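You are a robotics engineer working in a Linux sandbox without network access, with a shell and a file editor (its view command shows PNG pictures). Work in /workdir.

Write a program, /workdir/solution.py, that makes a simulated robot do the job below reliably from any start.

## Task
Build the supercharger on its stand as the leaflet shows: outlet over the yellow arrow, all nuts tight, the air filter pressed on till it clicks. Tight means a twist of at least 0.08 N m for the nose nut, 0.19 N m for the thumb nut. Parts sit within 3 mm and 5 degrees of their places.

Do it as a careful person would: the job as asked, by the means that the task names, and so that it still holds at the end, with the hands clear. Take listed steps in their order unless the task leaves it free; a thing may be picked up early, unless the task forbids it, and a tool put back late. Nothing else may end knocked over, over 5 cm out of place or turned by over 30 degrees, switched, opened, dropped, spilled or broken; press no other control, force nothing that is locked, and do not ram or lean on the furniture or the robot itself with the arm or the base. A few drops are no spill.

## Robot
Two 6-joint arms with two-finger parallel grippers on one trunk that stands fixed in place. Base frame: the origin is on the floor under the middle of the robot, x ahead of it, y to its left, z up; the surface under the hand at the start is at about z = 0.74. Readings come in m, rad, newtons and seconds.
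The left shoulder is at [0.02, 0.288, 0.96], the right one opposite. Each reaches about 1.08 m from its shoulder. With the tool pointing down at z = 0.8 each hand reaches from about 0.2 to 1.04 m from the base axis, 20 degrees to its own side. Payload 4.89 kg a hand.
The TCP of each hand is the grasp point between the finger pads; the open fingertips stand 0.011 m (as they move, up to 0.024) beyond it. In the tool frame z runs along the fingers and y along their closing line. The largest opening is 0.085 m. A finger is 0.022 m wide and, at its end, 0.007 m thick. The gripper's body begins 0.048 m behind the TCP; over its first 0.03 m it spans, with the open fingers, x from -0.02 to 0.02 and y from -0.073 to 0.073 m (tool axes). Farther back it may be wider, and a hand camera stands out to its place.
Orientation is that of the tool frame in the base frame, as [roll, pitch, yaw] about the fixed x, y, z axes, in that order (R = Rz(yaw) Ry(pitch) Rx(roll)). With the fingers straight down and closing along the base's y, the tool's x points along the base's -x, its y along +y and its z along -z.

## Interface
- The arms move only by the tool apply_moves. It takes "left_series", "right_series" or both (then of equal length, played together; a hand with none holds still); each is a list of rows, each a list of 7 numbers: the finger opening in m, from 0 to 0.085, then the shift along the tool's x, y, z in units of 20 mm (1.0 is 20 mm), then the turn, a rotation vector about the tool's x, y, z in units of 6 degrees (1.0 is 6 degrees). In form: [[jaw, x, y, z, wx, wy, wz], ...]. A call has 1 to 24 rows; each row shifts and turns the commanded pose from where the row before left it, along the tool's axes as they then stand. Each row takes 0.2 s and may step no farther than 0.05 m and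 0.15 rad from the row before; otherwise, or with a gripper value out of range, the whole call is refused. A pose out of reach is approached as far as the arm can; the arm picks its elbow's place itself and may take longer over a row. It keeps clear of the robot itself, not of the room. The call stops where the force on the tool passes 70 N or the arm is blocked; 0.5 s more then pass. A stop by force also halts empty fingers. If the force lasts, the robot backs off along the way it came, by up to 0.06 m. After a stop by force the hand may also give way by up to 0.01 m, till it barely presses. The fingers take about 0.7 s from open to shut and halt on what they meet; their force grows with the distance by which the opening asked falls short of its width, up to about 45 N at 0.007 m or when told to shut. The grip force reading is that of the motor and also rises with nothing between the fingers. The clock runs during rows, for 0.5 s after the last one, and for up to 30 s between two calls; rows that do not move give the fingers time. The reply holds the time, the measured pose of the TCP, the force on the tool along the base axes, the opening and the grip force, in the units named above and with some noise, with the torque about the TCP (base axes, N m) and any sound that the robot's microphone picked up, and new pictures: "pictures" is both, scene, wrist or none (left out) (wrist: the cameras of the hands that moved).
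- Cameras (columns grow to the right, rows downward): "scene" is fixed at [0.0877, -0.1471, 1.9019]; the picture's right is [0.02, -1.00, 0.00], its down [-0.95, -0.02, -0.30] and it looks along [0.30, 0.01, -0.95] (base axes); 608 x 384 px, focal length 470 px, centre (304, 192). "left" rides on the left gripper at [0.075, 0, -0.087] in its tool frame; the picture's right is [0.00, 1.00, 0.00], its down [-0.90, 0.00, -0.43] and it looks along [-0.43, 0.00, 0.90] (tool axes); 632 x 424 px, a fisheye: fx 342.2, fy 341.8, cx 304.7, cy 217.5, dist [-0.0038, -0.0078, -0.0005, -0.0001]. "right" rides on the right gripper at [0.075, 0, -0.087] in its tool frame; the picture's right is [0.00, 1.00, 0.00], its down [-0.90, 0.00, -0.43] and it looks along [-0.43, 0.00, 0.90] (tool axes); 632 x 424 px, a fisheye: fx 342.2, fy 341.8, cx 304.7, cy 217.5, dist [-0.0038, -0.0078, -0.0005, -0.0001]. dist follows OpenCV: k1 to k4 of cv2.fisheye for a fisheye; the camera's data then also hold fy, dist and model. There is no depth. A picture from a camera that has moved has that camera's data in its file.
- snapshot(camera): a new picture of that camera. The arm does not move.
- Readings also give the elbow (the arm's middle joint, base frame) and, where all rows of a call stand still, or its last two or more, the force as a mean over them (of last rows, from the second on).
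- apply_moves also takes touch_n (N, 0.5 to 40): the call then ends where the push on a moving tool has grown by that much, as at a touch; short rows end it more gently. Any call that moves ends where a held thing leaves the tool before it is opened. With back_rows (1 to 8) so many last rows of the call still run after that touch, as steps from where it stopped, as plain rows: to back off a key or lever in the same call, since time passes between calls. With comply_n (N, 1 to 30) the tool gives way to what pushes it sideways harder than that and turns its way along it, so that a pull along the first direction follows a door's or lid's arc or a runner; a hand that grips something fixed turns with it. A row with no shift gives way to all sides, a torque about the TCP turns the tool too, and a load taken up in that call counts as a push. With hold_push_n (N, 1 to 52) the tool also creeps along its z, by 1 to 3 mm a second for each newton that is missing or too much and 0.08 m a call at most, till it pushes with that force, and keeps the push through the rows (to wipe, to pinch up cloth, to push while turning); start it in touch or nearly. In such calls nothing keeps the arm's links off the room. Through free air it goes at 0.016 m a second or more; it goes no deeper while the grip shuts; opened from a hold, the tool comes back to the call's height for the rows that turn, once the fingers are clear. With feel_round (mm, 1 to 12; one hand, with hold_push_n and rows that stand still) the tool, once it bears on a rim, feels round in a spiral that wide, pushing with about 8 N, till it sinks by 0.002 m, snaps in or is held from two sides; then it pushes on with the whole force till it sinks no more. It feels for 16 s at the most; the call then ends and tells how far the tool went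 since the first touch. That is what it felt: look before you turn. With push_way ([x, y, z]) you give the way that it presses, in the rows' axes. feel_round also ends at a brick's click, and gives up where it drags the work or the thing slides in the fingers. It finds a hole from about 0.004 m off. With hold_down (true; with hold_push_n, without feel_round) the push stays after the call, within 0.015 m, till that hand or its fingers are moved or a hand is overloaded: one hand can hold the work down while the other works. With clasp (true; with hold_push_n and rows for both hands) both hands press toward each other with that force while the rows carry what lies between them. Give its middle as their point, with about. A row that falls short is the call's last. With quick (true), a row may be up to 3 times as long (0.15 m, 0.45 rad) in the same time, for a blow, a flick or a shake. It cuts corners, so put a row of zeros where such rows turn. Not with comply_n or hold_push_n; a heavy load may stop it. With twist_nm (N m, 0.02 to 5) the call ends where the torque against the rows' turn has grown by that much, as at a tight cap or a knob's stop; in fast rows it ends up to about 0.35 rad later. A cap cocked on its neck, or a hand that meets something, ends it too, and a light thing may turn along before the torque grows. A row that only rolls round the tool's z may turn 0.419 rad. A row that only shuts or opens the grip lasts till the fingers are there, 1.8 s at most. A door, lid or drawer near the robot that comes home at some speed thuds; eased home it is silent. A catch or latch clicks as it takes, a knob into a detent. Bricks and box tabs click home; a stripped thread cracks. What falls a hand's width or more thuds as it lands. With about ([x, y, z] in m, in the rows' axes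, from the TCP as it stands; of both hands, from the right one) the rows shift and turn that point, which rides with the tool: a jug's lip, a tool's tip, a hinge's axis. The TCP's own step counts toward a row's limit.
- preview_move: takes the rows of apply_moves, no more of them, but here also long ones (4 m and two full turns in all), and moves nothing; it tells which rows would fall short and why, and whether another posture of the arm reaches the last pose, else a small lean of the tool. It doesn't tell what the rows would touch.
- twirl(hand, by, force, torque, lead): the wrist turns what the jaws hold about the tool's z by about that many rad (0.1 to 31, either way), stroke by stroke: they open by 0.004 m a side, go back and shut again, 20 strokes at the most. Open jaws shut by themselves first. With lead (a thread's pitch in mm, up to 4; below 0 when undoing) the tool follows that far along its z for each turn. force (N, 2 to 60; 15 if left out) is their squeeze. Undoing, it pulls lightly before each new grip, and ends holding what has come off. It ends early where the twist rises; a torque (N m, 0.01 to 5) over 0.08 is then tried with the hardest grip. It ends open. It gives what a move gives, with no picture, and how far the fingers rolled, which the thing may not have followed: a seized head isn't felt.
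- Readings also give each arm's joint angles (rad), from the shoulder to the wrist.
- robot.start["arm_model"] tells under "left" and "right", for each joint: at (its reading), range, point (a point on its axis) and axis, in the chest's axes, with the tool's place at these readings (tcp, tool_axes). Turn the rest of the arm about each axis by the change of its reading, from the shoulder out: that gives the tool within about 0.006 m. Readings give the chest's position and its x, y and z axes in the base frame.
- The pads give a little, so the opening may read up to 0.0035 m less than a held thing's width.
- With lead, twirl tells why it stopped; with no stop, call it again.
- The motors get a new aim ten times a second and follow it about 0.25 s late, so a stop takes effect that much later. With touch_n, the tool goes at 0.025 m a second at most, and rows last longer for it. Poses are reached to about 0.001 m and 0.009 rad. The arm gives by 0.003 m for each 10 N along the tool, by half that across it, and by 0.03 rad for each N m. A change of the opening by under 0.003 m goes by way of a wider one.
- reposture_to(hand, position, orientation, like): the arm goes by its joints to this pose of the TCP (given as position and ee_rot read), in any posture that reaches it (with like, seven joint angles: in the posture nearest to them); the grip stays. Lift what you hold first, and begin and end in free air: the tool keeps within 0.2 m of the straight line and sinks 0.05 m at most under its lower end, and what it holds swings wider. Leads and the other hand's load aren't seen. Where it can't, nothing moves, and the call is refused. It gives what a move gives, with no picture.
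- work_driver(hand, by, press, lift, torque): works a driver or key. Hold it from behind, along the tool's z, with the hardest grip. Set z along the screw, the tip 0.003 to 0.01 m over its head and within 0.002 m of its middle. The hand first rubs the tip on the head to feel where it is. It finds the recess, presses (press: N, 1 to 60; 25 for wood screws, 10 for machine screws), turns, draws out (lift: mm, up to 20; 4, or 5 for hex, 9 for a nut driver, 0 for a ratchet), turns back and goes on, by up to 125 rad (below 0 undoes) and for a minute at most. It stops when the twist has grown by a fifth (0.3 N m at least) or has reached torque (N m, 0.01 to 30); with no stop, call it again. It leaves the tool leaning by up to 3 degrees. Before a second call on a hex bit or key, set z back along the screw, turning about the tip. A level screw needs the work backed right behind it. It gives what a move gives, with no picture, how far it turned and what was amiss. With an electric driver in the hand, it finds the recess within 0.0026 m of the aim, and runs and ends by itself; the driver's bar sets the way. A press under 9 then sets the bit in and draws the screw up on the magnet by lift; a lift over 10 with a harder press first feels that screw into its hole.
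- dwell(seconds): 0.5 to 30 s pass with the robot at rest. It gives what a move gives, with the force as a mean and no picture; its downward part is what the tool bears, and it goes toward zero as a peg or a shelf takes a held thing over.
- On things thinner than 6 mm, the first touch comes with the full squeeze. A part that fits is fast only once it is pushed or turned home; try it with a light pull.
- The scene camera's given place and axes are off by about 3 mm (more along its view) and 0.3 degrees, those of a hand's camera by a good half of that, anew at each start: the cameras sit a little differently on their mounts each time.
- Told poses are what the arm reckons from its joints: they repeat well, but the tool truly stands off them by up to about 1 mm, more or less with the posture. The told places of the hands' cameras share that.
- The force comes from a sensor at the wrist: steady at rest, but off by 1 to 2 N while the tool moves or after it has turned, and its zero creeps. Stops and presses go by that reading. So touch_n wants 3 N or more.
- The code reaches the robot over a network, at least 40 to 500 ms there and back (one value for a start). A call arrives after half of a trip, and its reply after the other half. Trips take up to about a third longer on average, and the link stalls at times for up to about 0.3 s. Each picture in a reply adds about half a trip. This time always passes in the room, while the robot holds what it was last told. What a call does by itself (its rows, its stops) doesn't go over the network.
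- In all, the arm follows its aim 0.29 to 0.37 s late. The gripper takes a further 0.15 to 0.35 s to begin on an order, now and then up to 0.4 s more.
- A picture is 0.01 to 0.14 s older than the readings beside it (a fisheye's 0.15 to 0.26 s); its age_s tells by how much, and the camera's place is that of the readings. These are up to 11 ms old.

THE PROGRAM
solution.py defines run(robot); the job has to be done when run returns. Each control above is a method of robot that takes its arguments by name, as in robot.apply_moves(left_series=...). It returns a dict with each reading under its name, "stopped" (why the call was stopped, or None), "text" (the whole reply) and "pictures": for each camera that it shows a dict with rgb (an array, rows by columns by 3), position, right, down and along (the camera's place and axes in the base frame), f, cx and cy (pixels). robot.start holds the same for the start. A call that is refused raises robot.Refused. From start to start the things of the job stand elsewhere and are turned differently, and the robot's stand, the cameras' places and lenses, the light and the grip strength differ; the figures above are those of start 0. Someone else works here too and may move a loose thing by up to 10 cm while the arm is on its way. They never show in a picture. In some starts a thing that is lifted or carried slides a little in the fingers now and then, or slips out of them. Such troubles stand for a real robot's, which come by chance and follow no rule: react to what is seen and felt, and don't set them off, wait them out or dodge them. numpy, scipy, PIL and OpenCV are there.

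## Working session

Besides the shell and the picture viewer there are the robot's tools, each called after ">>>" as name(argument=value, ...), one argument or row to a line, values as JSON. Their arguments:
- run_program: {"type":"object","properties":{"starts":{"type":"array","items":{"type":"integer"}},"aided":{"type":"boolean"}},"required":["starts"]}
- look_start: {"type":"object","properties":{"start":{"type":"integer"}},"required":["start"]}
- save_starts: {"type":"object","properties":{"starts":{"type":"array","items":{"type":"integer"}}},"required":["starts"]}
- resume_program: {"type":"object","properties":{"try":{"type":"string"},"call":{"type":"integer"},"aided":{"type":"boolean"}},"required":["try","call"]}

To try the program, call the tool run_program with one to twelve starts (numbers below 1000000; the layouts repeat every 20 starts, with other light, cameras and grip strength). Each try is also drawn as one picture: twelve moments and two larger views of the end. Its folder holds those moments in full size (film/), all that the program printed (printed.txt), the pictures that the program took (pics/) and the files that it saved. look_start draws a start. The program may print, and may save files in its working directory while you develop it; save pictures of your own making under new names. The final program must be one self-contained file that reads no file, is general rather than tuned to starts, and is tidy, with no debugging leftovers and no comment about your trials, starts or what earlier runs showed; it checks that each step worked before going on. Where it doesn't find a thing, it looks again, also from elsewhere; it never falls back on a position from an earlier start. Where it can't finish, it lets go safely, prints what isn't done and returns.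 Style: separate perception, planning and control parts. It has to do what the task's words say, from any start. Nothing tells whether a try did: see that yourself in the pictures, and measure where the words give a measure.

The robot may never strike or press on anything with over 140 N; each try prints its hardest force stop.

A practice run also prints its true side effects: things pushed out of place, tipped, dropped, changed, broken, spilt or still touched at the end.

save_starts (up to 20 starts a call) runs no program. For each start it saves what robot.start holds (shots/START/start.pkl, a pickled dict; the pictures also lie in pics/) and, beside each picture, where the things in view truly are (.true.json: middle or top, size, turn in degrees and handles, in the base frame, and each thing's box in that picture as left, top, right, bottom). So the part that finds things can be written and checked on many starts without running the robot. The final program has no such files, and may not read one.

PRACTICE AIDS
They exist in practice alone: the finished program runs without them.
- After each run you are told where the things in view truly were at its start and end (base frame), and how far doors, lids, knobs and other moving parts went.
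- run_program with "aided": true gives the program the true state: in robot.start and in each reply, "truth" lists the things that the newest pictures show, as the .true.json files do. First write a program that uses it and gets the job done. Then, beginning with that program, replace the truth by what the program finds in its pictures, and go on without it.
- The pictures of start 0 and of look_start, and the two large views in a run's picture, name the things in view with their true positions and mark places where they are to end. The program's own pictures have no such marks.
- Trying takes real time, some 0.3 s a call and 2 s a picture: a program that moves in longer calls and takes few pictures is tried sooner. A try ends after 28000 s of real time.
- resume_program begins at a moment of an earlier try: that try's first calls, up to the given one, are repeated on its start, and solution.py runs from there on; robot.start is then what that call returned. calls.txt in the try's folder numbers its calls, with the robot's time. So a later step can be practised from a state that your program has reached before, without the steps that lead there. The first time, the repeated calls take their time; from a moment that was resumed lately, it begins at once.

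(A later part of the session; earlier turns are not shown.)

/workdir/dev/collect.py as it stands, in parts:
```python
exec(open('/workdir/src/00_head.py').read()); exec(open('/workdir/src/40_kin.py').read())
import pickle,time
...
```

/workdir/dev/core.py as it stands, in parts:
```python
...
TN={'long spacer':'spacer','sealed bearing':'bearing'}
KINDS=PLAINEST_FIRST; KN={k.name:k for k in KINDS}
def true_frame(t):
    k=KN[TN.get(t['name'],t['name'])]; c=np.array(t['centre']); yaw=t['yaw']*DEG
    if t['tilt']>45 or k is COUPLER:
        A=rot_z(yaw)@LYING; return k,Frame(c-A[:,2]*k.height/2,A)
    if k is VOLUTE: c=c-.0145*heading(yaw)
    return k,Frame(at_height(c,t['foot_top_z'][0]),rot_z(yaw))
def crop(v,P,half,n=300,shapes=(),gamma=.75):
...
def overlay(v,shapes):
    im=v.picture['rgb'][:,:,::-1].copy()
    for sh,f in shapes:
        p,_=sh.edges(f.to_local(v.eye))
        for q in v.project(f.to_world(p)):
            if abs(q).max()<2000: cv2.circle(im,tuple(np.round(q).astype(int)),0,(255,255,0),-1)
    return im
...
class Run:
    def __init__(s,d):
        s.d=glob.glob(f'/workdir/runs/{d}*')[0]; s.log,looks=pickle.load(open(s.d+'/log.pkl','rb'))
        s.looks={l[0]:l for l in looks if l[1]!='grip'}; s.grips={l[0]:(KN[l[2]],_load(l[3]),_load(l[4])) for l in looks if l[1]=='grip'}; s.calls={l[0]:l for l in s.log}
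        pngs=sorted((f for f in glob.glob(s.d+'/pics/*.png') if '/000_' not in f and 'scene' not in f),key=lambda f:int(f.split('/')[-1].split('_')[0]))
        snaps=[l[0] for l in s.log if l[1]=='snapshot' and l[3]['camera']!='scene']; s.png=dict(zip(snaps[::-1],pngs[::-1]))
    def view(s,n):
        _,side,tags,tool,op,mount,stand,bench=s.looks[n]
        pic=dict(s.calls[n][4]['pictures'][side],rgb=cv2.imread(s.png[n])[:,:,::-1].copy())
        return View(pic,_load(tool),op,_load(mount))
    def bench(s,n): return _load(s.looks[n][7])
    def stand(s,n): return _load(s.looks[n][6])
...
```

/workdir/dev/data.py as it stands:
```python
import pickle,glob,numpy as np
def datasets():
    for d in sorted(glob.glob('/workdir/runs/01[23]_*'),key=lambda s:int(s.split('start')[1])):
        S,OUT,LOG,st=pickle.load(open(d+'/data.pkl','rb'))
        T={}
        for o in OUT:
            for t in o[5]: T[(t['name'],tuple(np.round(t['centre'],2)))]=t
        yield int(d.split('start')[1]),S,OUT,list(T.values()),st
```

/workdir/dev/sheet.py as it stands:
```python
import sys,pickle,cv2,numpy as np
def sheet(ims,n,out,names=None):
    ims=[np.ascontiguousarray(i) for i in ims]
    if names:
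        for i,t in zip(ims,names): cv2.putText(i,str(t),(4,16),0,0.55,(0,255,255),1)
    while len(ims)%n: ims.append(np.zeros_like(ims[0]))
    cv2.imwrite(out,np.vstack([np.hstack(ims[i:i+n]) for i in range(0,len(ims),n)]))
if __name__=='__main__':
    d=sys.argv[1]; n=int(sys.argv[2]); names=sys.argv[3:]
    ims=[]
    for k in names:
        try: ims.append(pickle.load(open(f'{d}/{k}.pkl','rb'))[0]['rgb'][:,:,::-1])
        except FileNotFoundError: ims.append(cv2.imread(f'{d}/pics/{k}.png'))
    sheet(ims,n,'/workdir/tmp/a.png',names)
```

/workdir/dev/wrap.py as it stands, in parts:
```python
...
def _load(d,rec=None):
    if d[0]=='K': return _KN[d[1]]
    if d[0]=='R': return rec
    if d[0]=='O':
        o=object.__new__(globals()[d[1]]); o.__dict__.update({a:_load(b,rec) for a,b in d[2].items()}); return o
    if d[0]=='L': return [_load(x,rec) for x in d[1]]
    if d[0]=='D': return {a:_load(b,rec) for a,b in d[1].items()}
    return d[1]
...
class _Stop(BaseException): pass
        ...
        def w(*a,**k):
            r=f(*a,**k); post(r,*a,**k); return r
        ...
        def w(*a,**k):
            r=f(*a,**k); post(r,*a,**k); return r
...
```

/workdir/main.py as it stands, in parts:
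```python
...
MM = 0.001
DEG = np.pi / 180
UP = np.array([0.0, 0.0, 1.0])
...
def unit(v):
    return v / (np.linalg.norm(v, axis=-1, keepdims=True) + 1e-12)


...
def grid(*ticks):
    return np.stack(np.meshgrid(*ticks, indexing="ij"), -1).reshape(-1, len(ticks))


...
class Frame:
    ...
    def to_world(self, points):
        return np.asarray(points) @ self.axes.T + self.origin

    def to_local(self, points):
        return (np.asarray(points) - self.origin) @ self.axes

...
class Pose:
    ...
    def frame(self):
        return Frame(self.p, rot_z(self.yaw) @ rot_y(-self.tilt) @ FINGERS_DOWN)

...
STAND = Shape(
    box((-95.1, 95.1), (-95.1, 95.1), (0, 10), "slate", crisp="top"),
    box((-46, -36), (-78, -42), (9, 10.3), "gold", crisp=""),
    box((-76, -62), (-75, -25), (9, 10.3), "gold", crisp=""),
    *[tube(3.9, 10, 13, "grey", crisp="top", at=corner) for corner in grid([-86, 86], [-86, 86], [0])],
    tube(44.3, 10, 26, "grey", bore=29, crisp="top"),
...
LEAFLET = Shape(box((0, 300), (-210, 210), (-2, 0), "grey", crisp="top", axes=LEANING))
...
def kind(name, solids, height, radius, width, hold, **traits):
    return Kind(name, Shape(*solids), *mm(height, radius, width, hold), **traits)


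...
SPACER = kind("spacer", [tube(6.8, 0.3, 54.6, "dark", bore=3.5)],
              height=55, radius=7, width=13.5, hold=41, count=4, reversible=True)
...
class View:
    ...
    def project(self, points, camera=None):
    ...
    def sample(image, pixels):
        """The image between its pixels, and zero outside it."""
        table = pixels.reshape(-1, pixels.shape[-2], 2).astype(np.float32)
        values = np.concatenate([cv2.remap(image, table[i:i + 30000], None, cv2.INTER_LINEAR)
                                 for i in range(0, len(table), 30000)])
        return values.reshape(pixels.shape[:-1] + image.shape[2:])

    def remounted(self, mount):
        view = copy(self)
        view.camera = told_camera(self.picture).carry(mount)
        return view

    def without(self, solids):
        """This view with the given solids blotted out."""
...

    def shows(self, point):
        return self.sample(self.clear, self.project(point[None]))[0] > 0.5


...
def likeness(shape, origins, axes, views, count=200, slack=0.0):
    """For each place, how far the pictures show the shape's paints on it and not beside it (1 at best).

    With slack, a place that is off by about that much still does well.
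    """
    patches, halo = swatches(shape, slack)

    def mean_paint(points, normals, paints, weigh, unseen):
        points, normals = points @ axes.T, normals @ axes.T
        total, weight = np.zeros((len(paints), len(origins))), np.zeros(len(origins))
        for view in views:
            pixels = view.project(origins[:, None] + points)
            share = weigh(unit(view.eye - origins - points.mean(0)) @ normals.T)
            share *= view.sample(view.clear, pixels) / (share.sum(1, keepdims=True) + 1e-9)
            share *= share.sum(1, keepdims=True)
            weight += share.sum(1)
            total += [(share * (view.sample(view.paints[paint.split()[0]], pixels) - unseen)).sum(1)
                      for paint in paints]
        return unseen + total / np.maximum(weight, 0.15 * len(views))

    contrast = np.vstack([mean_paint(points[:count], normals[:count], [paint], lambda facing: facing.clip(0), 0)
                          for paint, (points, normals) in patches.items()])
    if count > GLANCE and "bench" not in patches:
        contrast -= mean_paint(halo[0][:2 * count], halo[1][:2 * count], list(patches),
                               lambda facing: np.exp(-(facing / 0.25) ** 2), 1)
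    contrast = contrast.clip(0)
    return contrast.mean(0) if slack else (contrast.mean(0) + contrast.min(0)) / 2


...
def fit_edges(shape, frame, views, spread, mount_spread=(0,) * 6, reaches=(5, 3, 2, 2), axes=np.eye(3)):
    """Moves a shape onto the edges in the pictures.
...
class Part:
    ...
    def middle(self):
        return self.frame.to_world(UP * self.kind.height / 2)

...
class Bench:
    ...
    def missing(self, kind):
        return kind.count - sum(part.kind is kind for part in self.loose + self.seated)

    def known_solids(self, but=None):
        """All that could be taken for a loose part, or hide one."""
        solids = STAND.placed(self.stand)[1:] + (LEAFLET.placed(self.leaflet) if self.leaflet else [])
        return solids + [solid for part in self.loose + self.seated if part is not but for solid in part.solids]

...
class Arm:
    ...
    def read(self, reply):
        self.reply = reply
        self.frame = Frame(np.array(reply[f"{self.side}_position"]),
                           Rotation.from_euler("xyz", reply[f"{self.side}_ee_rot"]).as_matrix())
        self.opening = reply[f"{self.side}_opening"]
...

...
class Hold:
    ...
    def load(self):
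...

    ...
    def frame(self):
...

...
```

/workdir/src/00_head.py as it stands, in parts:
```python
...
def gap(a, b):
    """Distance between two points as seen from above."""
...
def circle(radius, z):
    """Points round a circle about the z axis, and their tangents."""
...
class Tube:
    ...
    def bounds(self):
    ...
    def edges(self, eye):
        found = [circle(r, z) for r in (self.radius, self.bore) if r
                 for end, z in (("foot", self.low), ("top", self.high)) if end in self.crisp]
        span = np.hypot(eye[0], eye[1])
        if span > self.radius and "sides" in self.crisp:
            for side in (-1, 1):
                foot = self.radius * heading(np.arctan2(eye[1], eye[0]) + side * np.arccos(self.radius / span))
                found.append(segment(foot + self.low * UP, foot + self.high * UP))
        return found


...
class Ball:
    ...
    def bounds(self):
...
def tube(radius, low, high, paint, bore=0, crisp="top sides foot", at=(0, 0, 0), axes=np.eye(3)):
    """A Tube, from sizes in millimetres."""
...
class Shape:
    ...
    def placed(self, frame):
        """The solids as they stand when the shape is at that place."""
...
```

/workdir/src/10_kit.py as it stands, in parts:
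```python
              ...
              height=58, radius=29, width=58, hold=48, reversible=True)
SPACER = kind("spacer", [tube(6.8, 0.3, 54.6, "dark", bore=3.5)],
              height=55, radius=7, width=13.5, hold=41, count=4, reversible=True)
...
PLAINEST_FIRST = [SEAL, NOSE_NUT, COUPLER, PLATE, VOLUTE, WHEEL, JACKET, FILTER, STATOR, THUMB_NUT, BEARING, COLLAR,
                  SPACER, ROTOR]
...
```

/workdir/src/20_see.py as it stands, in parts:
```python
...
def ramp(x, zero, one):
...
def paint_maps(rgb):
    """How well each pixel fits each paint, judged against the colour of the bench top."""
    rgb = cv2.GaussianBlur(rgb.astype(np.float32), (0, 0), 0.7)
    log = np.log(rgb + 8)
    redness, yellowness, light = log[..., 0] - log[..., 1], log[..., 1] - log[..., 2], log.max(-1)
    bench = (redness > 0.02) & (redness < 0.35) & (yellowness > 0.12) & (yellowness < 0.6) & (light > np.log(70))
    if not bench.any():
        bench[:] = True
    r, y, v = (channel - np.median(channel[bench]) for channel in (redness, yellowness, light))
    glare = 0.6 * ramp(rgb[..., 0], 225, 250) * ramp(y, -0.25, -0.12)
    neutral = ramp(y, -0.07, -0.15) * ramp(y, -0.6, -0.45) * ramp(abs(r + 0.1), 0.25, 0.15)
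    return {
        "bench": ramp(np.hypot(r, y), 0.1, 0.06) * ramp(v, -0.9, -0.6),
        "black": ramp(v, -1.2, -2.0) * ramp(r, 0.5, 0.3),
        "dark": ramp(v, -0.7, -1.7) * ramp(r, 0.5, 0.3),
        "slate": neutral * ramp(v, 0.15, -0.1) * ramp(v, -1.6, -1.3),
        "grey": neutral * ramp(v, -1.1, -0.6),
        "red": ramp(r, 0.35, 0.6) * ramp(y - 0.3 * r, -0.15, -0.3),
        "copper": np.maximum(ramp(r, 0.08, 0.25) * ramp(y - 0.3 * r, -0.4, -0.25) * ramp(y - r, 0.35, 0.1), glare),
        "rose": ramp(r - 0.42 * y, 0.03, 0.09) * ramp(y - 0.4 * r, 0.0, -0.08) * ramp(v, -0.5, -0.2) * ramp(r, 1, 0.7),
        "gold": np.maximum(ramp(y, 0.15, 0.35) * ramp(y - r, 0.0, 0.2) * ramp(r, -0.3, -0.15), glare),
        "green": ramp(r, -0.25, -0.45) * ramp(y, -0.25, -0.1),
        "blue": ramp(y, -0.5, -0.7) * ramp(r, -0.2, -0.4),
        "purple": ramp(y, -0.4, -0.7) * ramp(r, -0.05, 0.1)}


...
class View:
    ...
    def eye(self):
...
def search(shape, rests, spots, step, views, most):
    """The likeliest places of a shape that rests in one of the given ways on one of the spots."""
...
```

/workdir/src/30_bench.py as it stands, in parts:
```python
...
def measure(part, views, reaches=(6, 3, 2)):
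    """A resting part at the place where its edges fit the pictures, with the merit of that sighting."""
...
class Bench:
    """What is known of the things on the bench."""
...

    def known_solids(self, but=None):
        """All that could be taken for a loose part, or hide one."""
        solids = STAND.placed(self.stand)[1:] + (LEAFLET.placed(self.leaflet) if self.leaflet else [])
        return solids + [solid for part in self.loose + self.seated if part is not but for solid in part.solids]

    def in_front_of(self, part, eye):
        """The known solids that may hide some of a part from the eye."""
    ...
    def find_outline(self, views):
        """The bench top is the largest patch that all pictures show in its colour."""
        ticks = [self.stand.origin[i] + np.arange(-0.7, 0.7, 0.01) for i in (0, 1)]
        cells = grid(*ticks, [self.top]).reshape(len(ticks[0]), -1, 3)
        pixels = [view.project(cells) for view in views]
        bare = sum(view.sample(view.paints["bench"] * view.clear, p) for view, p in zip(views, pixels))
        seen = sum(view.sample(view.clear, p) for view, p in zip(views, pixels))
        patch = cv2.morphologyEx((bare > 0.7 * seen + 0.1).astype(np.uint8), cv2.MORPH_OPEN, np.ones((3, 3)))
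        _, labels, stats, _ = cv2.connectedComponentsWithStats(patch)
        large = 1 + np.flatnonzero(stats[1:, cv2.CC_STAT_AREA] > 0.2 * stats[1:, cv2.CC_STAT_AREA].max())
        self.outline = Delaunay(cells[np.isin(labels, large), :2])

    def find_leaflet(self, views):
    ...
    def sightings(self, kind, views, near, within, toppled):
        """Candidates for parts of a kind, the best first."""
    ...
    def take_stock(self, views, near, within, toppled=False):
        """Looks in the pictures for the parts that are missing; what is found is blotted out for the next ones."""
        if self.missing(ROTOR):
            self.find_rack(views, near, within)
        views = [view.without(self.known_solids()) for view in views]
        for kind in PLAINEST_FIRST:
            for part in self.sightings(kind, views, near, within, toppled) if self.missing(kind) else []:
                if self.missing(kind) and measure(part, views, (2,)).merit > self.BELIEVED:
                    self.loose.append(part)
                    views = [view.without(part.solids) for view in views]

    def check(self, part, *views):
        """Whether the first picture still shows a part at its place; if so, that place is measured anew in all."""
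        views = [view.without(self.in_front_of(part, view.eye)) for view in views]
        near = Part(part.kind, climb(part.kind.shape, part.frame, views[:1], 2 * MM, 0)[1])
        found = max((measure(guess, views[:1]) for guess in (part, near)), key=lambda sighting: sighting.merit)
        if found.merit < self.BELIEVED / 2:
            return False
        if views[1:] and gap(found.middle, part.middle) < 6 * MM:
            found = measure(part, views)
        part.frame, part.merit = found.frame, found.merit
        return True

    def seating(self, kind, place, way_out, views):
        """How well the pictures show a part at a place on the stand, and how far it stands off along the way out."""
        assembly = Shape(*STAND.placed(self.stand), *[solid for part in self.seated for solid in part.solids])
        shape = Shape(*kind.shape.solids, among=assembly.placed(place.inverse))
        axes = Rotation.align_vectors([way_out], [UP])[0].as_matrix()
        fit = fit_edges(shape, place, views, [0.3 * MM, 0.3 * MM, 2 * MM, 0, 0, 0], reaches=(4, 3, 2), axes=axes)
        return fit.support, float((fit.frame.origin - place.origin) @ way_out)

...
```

View /workdir/tmp/a.png

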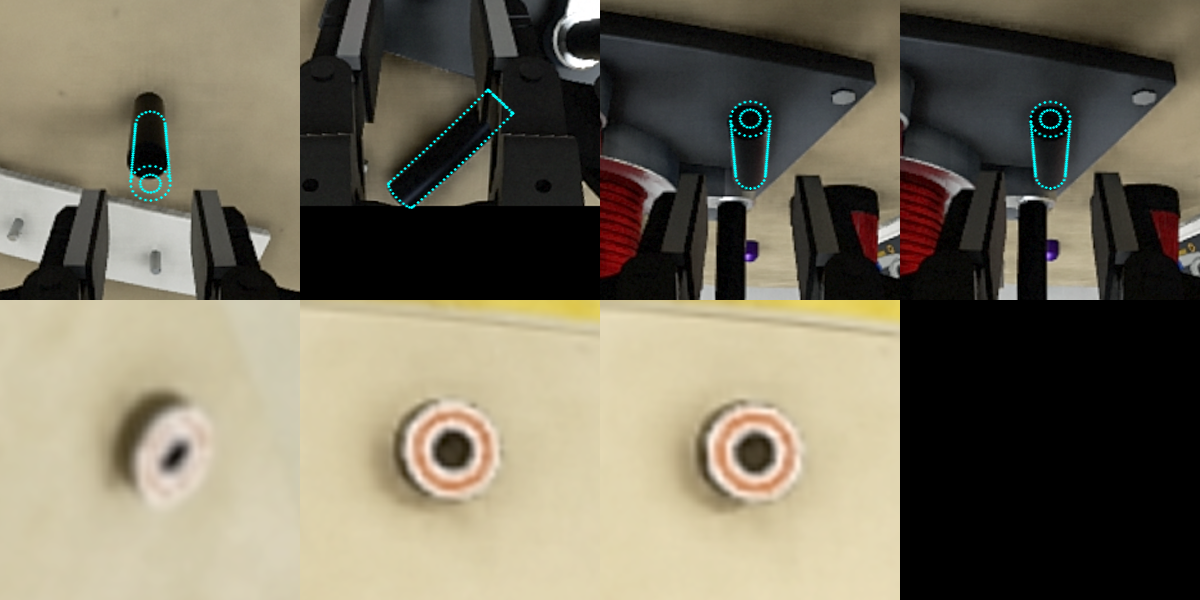

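```bash
cd /workdir; awk '/== done 3/{f=1} f{print} /seen_grip/{if(f)exit}' runs/022_start18/trace.txt | grep -v "move<\|can_reach" | cut -c1-150;  awk '/== done 4/{f=1} f{print} /seen_grip/{if(f)exit}' runs/022_start14/trace.txt | grep -v "move<\|can_reach" | cut -c1-150; rm -f tmp/a.png; cat > tmp/q.py <<'E'
exec(open("dev/core.py").read())
ims=[]
for d in ('022_start7','022_start3','022_start11','022_start10'):
    R=Run(d); n,j=pickle.load(open(R.d+'/ck00.pkl','rb')); j=_load(j); B=j.bench
    T=[true_frame(t) for t in pickle.load(open(R.d+'/start.pkl','rb'))['truth'] if t['name'] in TN or t['name'] in KN]
    print(d,[k.name for k in KINDS if B.missing(k)],'leaflet',B.leaflet and (B.leaflet.origin,B.leaflet.yaw/DEG),'hull',B.outline.points.min(0),B.outline.points.max(0))
    for k,f in T:
        c=[p for p in B.loose if p.kind is k]; e=min([np.linalg.norm(p.middle-Part(k,f).middle) for p in c],default=1)
        if e>.003: print('   ',k.name,f.origin,'err %.1f'%(e*1e3),'inside',B.outline.find_simplex(f.origin[:2])>=0,'leaflet',B.leaflet.to_local(f.origin))
    for p in B.loose:
        if p.merit<.25: print('    weak',p.kind.name,p.frame.origin,p.merit)
    n=[n for n in sorted(R.looks) if n<35]; v=R.view(n[6] if d!='022_start11' else n[2]); v=v.remounted(j.arms[R.looks[n[6] if d!='022_start11' else n[2]][1]].mount)
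    ims.append(overlay(v,[(LEAFLET,B.leaflet),(STAND,B.stand)]+[(p.kind.shape,p.frame) for p in B.loose]))
cv2.imwrite('tmp/a.png',np.vstack([np.hstack(ims[i:i+2]) for i in range(0,len(ims),2)]))
E
python3 tmp/q.py
```

```text
== done 3 call 127 t207 real 424 cooling jacket truth-seat [-0.2 -0.1 -0. ] tilt 0
   plan spacer left yaw 15 tilt 0 > yaw -15 tilt 0
131 t214 look<look_at<approach
   check spacer True 0.70 [-0.6  0.2  1. ]
   check spacer True 0.19 [8.7 4.2 0.5]
   plan spacer left yaw 15 tilt 0 > yaw -15 tilt 0
135 t218 look<pick<install
   check spacer True 0.23 [9.1 4.2 0.5]
138 t223 set_jaws<shut_on<pick l n1 p[561.1 364.1 805.4] F[ 0.4 -0.2  0.1] T[10 60  0] o13.9
139 t223 look<pick<install
   seen_grip spacer at [-1.   0.5 64.2] d [ 0. -0. -1.] rot 0.2 sup 0.46 true-seen [11.3 -0.9  0.5] tilt 1
== done 4 call 154 t227 real 456 spacer truth-seat [ 0.8 -0.1 -0.5] tilt 0
   plan spacer left yaw 15 tilt 0 > yaw -30 tilt 0
158 t235 look<look_at<approach
   check spacer True 0.23 [8.8 1.1 0.5]
   plan spacer left yaw 15 tilt 0 > yaw -30 tilt 0
162 t238 look<pick<install
   check spacer True 0.22 [9.1 1.4 0.5]
167 t245 set_jaws<shut_on<pick l n1 p[674.6 520.7 805.3] F[-0.1 -0.3 -0.4] T[ 40 -20 -10] o13.2
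168 t245 look<pick<install
   seen_grip spacer at [ 0.  -0.  65.1] d [ 0.1  0.3 -0.4] rot 0.1 sup 0.29 true-seen [ 9.6  1.8 -0.2] tilt 1
022_start7 ['bearing'] leaflet (array([ 0.78, -0.03,  0.74]), 2.7072204812642293) hull [ 0.34 -0.67] [1.   0.57]
    bearing [0.38 0.32 0.74] err 1000.0 inside False leaflet [-0.39  0.36 -0.  ]
022_start3 ['spacer'] leaflet (array([ 0.72, -0.09,  0.74]), 2.352107464904663) hull [ 0.29 -0.72] [0.97 0.52]
    spacer [ 0.57 -0.06  0.75] err 22.3 inside True leaflet [-0.15  0.03  0.01]
    spacer [ 0.49 -0.12  0.75] err 97.1 inside True leaflet [-0.23 -0.02  0.01]
022_start11 [] leaflet (array([ 0.69, -0.22,  0.74]), 8.397231639996392) hull [ 0.25 -0.72] [0.95 0.52]
    spacer [ 0.45 -0.16  0.75] err 132.3 inside True leaflet [-0.23  0.09  0.01]
    spacer [ 0.51 -0.05  0.75] err 9.4 inside True leaflet [-0.15  0.19  0.01]
    weak spacer [ 0.51 -0.04  0.75] 0.14953297249860917
022_start10 [] leaflet (array([0.86, 0.01, 0.74]), -2.2197990642262324) hull [ 0.4  -0.57] [1.1  0.68]
    weak spacer [0.66 0.   0.75] 0.18105400243258213
```

View /workdir/tmp/a.png

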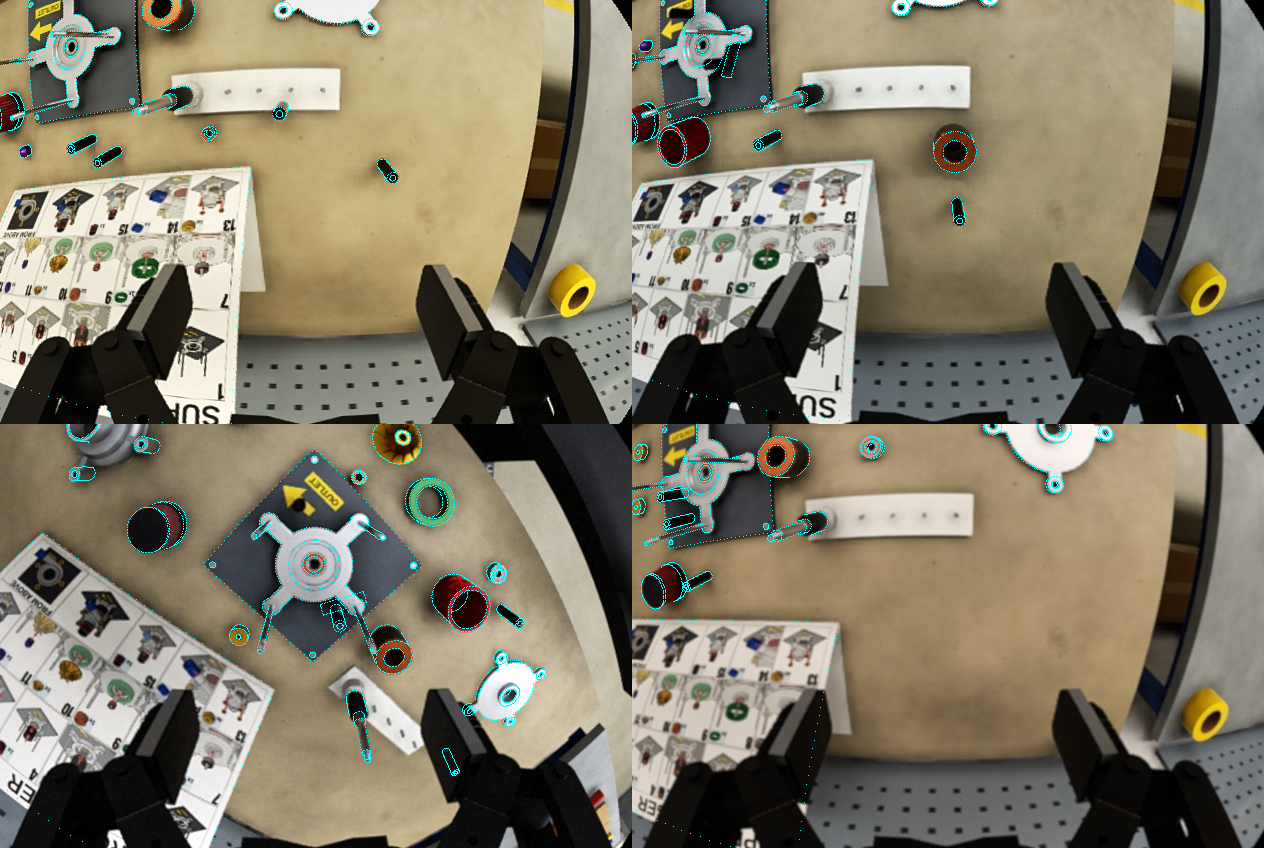

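```bash
cd /workdir; cat >> dev/core.py <<'E'
def runs(pat):
    for d in sorted(glob.glob(f'/workdir/runs/{pat}*')):
        R=Run(d.split('/')[-1]+'/'); R.name=d.split('/')[-1]; yield R
def survey_data(R):
    n,j=pickle.load(open(R.d+'/ck00.pkl','rb')); j=_load(j)
    T=[true_frame(t) for t in pickle.load(open(R.d+'/start.pkl','rb'))['truth'] if t['name'] in TN or t['name'] in KN]
    V=[R.view(m).remounted(j.arms[R.looks[m][1]].mount) for m in sorted(R.looks) if m<=n]
    return j,T,V
E
rm -f tmp/a.png; cat > tmp/q.py <<'E'
exec(open("dev/core.py").read())
ims=[]
def vmap(rgb):
    rgb = cv2.GaussianBlur(rgb.astype(np.float32), (0, 0), 0.7); log=np.log(rgb+8); r,y,l=log[...,0]-log[...,1],log[...,1]-log[...,2],log.max(-1)
    b=(r>.02)&(r<.35)&(y>.12)&(y<.6)&(l>np.log(70)); return (l-np.median(l[b])).astype(np.float32),np.exp(np.median(l[b]))
for R in runs('022'):
    j,T,V=survey_data(R); B=j.bench; out=[]
    for side in (0,6):
        sp=[];sl=[];ref=[]
        for v in V[side:side+6]:
            m,rf=vmap(v.picture['rgb']); ref.append(rf)
            for k,f in T:
                if k is SPACER and v.shows(Part(k,f).middle): sp.append(v.sample(m,v.project(Part(k,f).middle[None]))[0])
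            g=B.stand.to_world(grid(np.arange(-88,89,6),np.arange(-88,89,6),[10])*MM); w=v.without(B.known_solids()); px=v.project(g); ok=w.sample(w.clear,px)>.9; sl+=list(v.sample(m,px)[ok])
        out.append('ref %3d sp %s sl %s'%(np.median(ref),np.percentile(sp,[10,50,90]).round(1),np.percentile(sl,[2,10,50,90]).round(1)))
    print(R.name[4:],*out)
    if R.name[4:] in('start3','start11'):
        for v in V[2:6]+V[8:12]: ims.append(crop(v,B.stand.origin+.03*UP,.1,300))
cv2.imwrite('tmp/a.png',np.vstack([np.hstack(ims[i:i+4]) for i in range(0,len(ims),4)]))
E
python3 tmp/q.py
```

```text
Traceback (most recent call last):
  File "/workdir/tmp/q.py", line 6, in <module>
    for R in runs('022'):
             ~~~~^^^^^^^
  File "<string>", line 86, in runs
  File "<string>", line 70, in __init__
NotADirectoryError: [Errno 20] Not a directory: '/workdir/runs/022_start0/ck03.pkl/log.pkl'
```

View /workdir/tmp/a.png

```text
The path /workdir/tmp/a.png does not exist. Please provide a valid path.
```

```bash
cd /workdir; sed -i "s#s.d=glob.glob(f'/workdir/runs/{d}\*')\[0\]#s.d=sorted(glob.glob(f'/workdir/runs/{d}*'))[0]; s.name=s.d.split('/')[-1]#; s#R=Run(d.split('/')\[-1\]+'/'); R.name=d.split('/')\[-1\]; yield R#yield Run(d.split('/')[-1])#" dev/core.py; python3 tmp/q.py
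```

```text
start0 ref 177 sp [-3.  -2.8 -2.7] sl [-1.3 -1.  -0.8 -0.2] ref 175 sp [-3.  -2.9 -2.3] sl [-1.2 -1.  -0.8 -0.4]
start10 ref 184 sp [-2.9 -2.7 -1.5] sl [-1.4 -1.1 -0.8 -0.3] ref 168 sp [-2.9 -2.8 -1.7] sl [-1.5 -1.2 -0.8 -0.3]
start11 ref 152 sp [-2.8 -2.6 -1.8] sl [-1.3 -0.9 -0.6 -0.1] ref 149 sp [-2.8 -2.3 -1.1] sl [-1.3 -1.  -0.7 -0.3]
start12 ref 155 sp [-2.8 -2.7 -2.4] sl [-1.2 -0.9 -0.7 -0.3] ref 166 sp [-2.8 -2.7 -2.4] sl [-1.2 -0.9 -0.7 -0.2]
start14 ref 170 sp [-2.9 -2.6 -0.1] sl [-1.3 -1.1 -0.8 -0.3] ref 181 sp [-2.9 -2.8 -2.3] sl [-1.3 -1.1 -0.8 -0.3]
start15 ref 175 sp [-2.8 -2.3 -1.4] sl [-1.4 -1.1 -0.9 -0.4] ref 162 sp [-2.9 -2.7 -1.5] sl [-1.3 -1.  -0.8 -0.4]
start16 ref 145 sp [-2.7 -2.6 -2.4] sl [-1.2 -0.9 -0.6 -0.1] ref 152 sp [-2.8 -2.6 -1.9] sl [-1.2 -0.9 -0.7 -0.3]
start18 ref 141 sp [-2.7 -2.6 -1.3] sl [-1.2 -1.  -0.7 -0.1] ref 156 sp [-2.8 -2.7 -1.8] sl [-1.2 -1.  -0.7 -0.3]
start19 ref 133 sp [-2.7 -2.5 -1.3] sl [-1.1 -0.9 -0.6 -0.1] ref 150 sp [-2.8 -2.5 -2. ] sl [-1.2 -1.  -0.8 -0.2]
start3 ref 159 sp [-2.8 -2.5 -1.8] sl [-1.8 -1.2 -0.8 -0.2] ref 159 sp [-2.8 -2.6 -1.7] sl [-1.5 -1.  -0.8 -0.4]
start6 ref 159 sp [-2.7 -2.5 -1.6] sl [-1.1 -0.8 -0.6 -0.1] ref 125 sp [-2.6 -2.5 -1.8] sl [-1.2 -1.  -0.7 -0.3]
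start7 ref 188 sp [-2.8 -2.6 -1.4] sl [-1.2 -0.9 -0.7 -0.2] ref 188 sp [-2.9 -2.6 -2.1] sl [-1.2 -1.  -0.7 -0.3]
```

View /workdir/tmp/a.png

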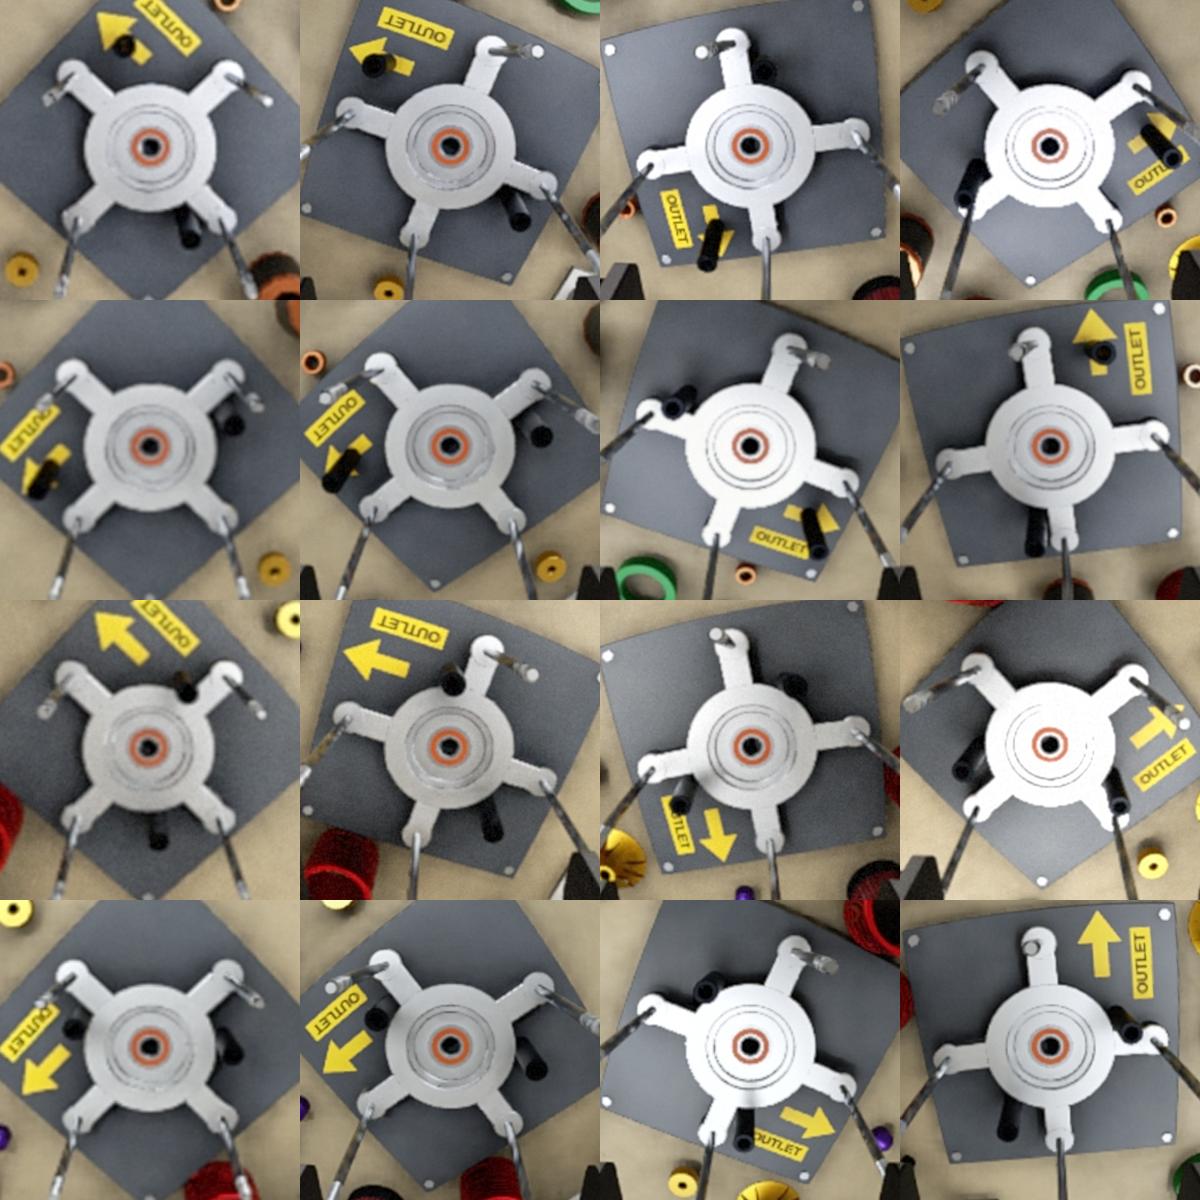

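```bash
cd /workdir; python3 - <<'E'
import re
def sub(f,a,b):
    s=open(f).read(); assert s.count(a)==1,(f,a,s.count(a)); open(f,'w').write(s.replace(a,b))
sub('src/00_head.py','''        span = np.hypot(eye[0], eye[1])
''','''        for z, end_shows in ((self.low, eye[2] < self.low), (self.high, eye[2] > self.high)) * ("outline" in self.crisp):
            points, tangents = circle(self.radius, z)
            outermost = (points[:, :2] @ eye[:2] > self.radius ** 2) != end_shows
            found.append((points[outermost], tangents[outermost]))
        span = np.hypot(eye[0], eye[1])
''')
sub('src/10_kit.py','''[tube(6.8, 0.3, 54.6, "dark", bore=3.5)]''','''[tube(6.8, 0.3, 54.6, "black", bore=3.5, crisp="outline sides")]''')
sub('src/20_see.py','ramp(v, -1.2, -2.0) * ramp(r, 0.5, 0.3)','ramp(v, -1.0, -2.1) * ramp(r, 0.5, 0.3)')
s=open('src/30_bench.py').read()
a=s.index('    def check(self, part, *views):'); b=s.index('    def seating(')
s=s[:a]+'''    def check(self, part, *views):
        """Whether the first picture still shows a part at its place; if so, that place is measured anew in all."""
        twins = [solid for other in self.loose if other.kind is part.kind and other is not part for solid in other.solids]
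        views = [view.without(twins + self.in_front_of(part, view.eye)) for view in views]
        around = grid(*[np.arange(-12, 13, 2)] * 2, [0]) * MM
        guesses = [part.frame] + [frame for _, frame in search(part.kind.shape, [part.frame], around, 2 * MM, views[:1], 2)]
        found = max((measure(Part(part.kind, frame), views[:1], (4, 3, 2)) for frame in guesses), key=lambda p: p.merit)
        if found.merit < self.BELIEVED:
            return False
        if views[1:] and gap(found.middle, part.middle) < 5 * MM:
            found = measure(found, views, (3, 2))
        part.frame, part.merit = found.frame, found.merit
        return True

'''+s[b:]
s=s.replace('''        self.outline = Delaunay(cells[np.isin(labels, large), :2])
''','''        middle, size, angle = cv2.minAreaRect(cells[np.isin(labels, large), :2].astype(np.float32))
        self.outline = Delaunay(cv2.boxPoints((middle, (size[0] + 0.02, size[1] + 0.02), angle)))
''')
s=s.replace('''    def known_solids(self, but=None):
        """All that could be taken for a loose part, or hide one."""
        solids = STAND.placed(self.stand)[1:] + (LEAFLET.placed(self.leaflet) if self.leaflet else [])
''','''    def known_solids(self, but=None):
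        """All that could hide a loose part."""
        solids = [solid for solid in STAND.placed(self.stand) if solid.bounds[1, 2] > 30 * MM]
        solids += LEAFLET.placed(self.leaflet) if self.leaflet else []
''')
s=s.replace('''        for kind in PLAINEST_FIRST:
            for part in self.sightings(kind, views, near, within, toppled) if self.missing(kind) else []:
                if self.missing(kind) and measure(part, views, (2,)).merit > self.BELIEVED:
                    self.loose.append(part)
                    views = [view.without(part.solids) for view in views]
''','''        for kind in filter(self.missing, PLAINEST_FIRST):
            bright = [] if kind is SPACER else STAND.placed(self.stand)[1:]
            for part in self.sightings(kind, [view.without(bright) for view in views], near, within, toppled):
                if self.missing(kind) and measure(part, views, (2,)).merit > self.BELIEVED:
                    self.loose.append(part)
                    views = [view.without(part.solids) for view in views]
''')
open('src/30_bench.py','w').write(s)
E
cat > tmp/sv.py <<'E'
exec(open("dev/core.py").read())
for R in runs(sys.argv[1]):
    if len(sys.argv)>2 and R.name.split('start')[1] not in sys.argv[2:]: continue
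    j,T,V=survey_data(R); t0=time.time()
    B=Bench(j.bench.stand); W=V[:3]+V[6:9]; B.find_outline(W); B.leaflet=j.bench.leaflet
    B.take_stock(V,B.stand.origin,.56)
    out=[]
    for k,f in T:
        e=min([np.linalg.norm(p.middle-Part(k,f).middle) for p in B.loose if p.kind is k],default=1)
        if e>.0025: out.append('%s err %.1f'%(k.name,e*1e3))
    print(R.name,'%.0fs'%(time.time()-t0),'missing',[k.name for k in KINDS if B.missing(k)],out,'sp',[int(p.merit*100) for p in B.loose if p.kind is SPACER],'weak',[(p.kind.name,int(p.merit*100)) for p in B.loose if p.merit<.33],B.outline.points.min(0),B.outline.points.max(0),flush=True)
E
(python3 tmp/sv.py 022 3 11 7 10 0 6 > tmp/o1 2>&1 &  python3 tmp/sv.py 022 12 14 15 16 18 19 > tmp/o2 2>&1; wait); cat tmp/o1 tmp/o2
```

```text
022_start0 58s missing [] [] sp [70, 65, 65, 43] weak [] [ 0.27 -0.74] [0.97 0.56]
022_start10 59s missing [] ['volute err 2.7'] sp [49, 49, 36, 20] weak [('stator', 32), ('spacer', 20)] [ 0.37 -0.59] [1.11 0.69]
022_start11 55s missing [] ['nose nut err 2.6'] sp [46, 42, 32, 30] weak [('spacer', 32), ('spacer', 30)] [ 0.24 -0.73] [0.96 0.53]
022_start3 50s missing [] [] sp [51, 41, 31, 30] weak [('spacer', 31), ('spacer', 30)] [ 0.28 -0.73] [0.98 0.53]
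022_start6 59s missing [] ['spacer err 2.8', 'back plate err 3.2'] sp [53, 34, 32, 24] weak [('back plate', 32), ('spacer', 32), ('spacer', 24)] [ 0.19 -0.68] [0.88 0.58]
022_start7 62s missing [] [] sp [55, 51, 46, 43] weak [] [ 0.32 -0.7 ] [1.01 0.6 ]
022_start12 61s missing [] [] sp [64, 63, 56, 55] weak [] [ 0.39 -0.58] [1.11 0.68]
022_start14 61s missing ['spacer'] ['cooling jacket err 2.8', 'spacer err 340.9', 'back plate err 3.0', 'shaft collar err 2.7'] sp [45, 37, 29] weak [('nose nut', 32), ('back plate', 32), ('volute', 32), ('stator', 30), ('bearing', 28), ('spacer', 29)] [ 0.33 -0.58] [1.06 0.68]
022_start15 56s missing [] [] sp [49, 47, 47, 42] weak [] [ 0.34 -0.68] [1.02 0.58]
022_start16 60s missing [] [] sp [65, 60, 49, 42] weak [] [ 0.21 -0.76] [0.98 0.56]
022_start18 61s missing [] ['back plate err 2.6', 'volute err 2.5'] sp [50, 49, 44, 42] weak [] [ 0.28 -0.53] [0.99 0.73]
022_start19 44s missing [] [] sp [48, 45, 43, 36] weak [] [ 0.59 -0.63] [1.31 0.63]
```

```bash
cd /workdir; cat > dev/ed.py <<'E'
def sub(f,a,b):
    f='/workdir/src/'+[x for x in __import__('os').listdir('/workdir/src') if x.startswith(f)][0]
    s=open(f).read(); assert s.count(a)==1,(f,a[:60],s.count(a)); open(f,'w').write(s.replace(a,b))
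def between(f,a,b,new):
    f='/workdir/src/'+[x for x in __import__('os').listdir('/workdir/src') if x.startswith(f)][0]
    s=open(f).read(); assert s.count(a)==1,(f,a,s.count(a)); i=s.index(a); j=s.index(b,i+1) if b else len(s); open(f,'w').write(s[:i]+new+s[j:])
E
python3 - <<'E'
exec(open('dev/ed.py').read())
between('20','''        for view in views:
            pixels = view.project(origins[:, None] + points)''','''    contrast = np.vstack''','''        for view in views:
            near = view.frames(origins + points.mean(0))
            if near.any():
                pixels = view.project(origins[near, None] + points)
                share = weigh(unit(view.eye - origins[near] - points.mean(0)) @ normals.T)
                share *= view.sample(view.clear, pixels) / (share.sum(1, keepdims=True) + 1e-9)
                share *= share.sum(1, keepdims=True)
                weight[near] += share.sum(1)
                total[:, near] += [(share * (view.sample(view.paints[paint.split()[0]], pixels) - unseen)).sum(1)
                                   for paint in paints]
        return unseen + total / np.maximum(weight, min(0.15 * len(views), 0.6))

''')
sub('20','''    def shows(self, point):
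''','''    def frames(self, points):
        """Which points lie within the picture's borders."""
        pixels = self.project(points)
        return ((pixels > 0) & (pixels < self.clear.shape[::-1])).all(-1)

    def shows(self, point):
''')
E
(python3 tmp/sv.py 022 3 11 7 10 0 6 > tmp/o1 2>&1 &  python3 tmp/sv.py 022 12 14 15 16 18 19 > tmp/o2 2>&1; wait); cat tmp/o1 tmp/o2 | cut -c1-220
cat > tmp/q.py <<'E'
exec(open("dev/core.py").read())
ims=[]
for d in ('022_start14','022_start10'):
    R=Run(d); j,T,V=survey_data(R)
    for k,f in T:
        if k is SPACER:
            p=Part(k,f); o=[]
            for v in V:
                if v.shows(p.middle):
                    ft=fit_edges(k.shape,f,[v],[1e-5,0,0,0,0,0],reaches=(2,)); o.append('%.2f/%.2f'%(likeness(k.shape,f.origin[None],f.axes,[v])[0],ft.support))
                    if len(o)<=2: ims.append(crop(v,p.middle,.04,200,[(k.shape,f)]))
            print(d,f.origin,*o)
while len(ims)%6: ims.append(ims[0]*0)
cv2.imwrite('tmp/a.png',np.vstack([np.hstack(ims[i:i+6]) for i in range(0,len(ims),6)]))
E
rm -f tmp/a.png; python3 tmp/q.py
```

```text
022_start0 44s missing [] [] sp [70, 65, 65, 43] weak [] [ 0.27 -0.74] [0.97 0.56]
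022_start10 43s missing [] ['volute err 2.7'] sp [49, 49, 36, 20] weak [('stator', 32), ('spacer', 20)] [ 0.37 -0.59] [1.11 0.69]
022_start11 37s missing [] ['nose nut err 2.6'] sp [46, 42, 32, 29] weak [('spacer', 32), ('spacer', 29)] [ 0.24 -0.73] [0.96 0.53]
022_start3 46s missing [] [] sp [51, 41, 31, 30] weak [('spacer', 31), ('spacer', 30)] [ 0.28 -0.73] [0.98 0.53]
022_start6 38s missing [] ['spacer err 2.8', 'back plate err 3.0'] sp [53, 34, 32, 24] weak [('spacer', 32), ('spacer', 24)] [ 0.19 -0.68] [0.88 0.58]
022_start7 48s missing [] [] sp [55, 51, 46, 43] weak [] [ 0.32 -0.7 ] [1.01 0.6 ]
022_start12 46s missing [] [] sp [64, 63, 56, 55] weak [] [ 0.39 -0.58] [1.11 0.68]
022_start14 50s missing [] ['cooling jacket err 2.8', 'spacer err 2.6', 'back plate err 3.0', 'shaft collar err 2.7'] sp [45, 37, 31, 29] weak [('nose nut', 32), ('back plate', 32), ('stator', 30), ('bearing', 28), ('spa
022_start15 41s missing [] [] sp [49, 47, 47, 42] weak [] [ 0.34 -0.68] [1.02 0.58]
022_start16 48s missing [] [] sp [65, 60, 49, 42] weak [] [ 0.21 -0.76] [0.98 0.56]
022_start18 52s missing [] ['back plate err 2.6', 'volute err 2.5'] sp [50, 49, 44, 42] weak [] [ 0.28 -0.53] [0.99 0.73]
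022_start19 45s missing [] [] sp [48, 45, 43, 36] weak [] [ 0.59 -0.63] [1.31 0.63]
022_start14 [0.8  0.2  0.74] 0.00/0.72 0.36/0.09 0.76/0.33 0.22/0.20 0.54/0.53 0.42/0.51 0.61/0.50 0.69/0.48 0.70/0.30
022_start14 [0.67 0.52 0.74] 0.42/0.47
022_start14 [0.38 0.32 0.74] 0.52/0.62 0.75/0.47 0.28/0.26
022_start14 [ 0.62 -0.03  0.75] 0.75/0.91 0.36/0.33 0.05/0.93 0.69/0.59 0.65/0.84 0.57/0.59 0.61/0.47 0.59/0.50 0.72/0.61 0.63/0.50 0.66/1.00
022_start10 [0.49 0.06 0.74] 0.57/0.58 0.33/0.30 0.61/0.28 0.71/0.51 0.55/0.14 0.56/0.57 0.15/0.70 0.72/0.68 0.58/0.63
022_start10 [0.78 0.02 0.74] 0.61/0.54 0.59/0.83 0.81/0.60 0.65/0.13 0.49/0.49 0.30/0.79 0.72/0.66 0.58/0.58 0.69/0.54
022_start10 [0.66 0.   0.75] 0.45/0.57 0.17/0.70 0.24/0.61 0.20/0.42 0.37/0.75 0.37/0.30 0.42/0.55 0.43/0.82 0.05/0.70 0.28/0.45 0.48/0.66 0.38/0.70
022_start10 [0.7  0.01 0.75] 0.42/0.62 0.50/0.58 0.57/0.26 0.57/0.14 0.63/0.53 0.69/0.71 0.67/0.99 0.65/0.97 0.62/0.80 0.57/0.63 0.43/0.87
```

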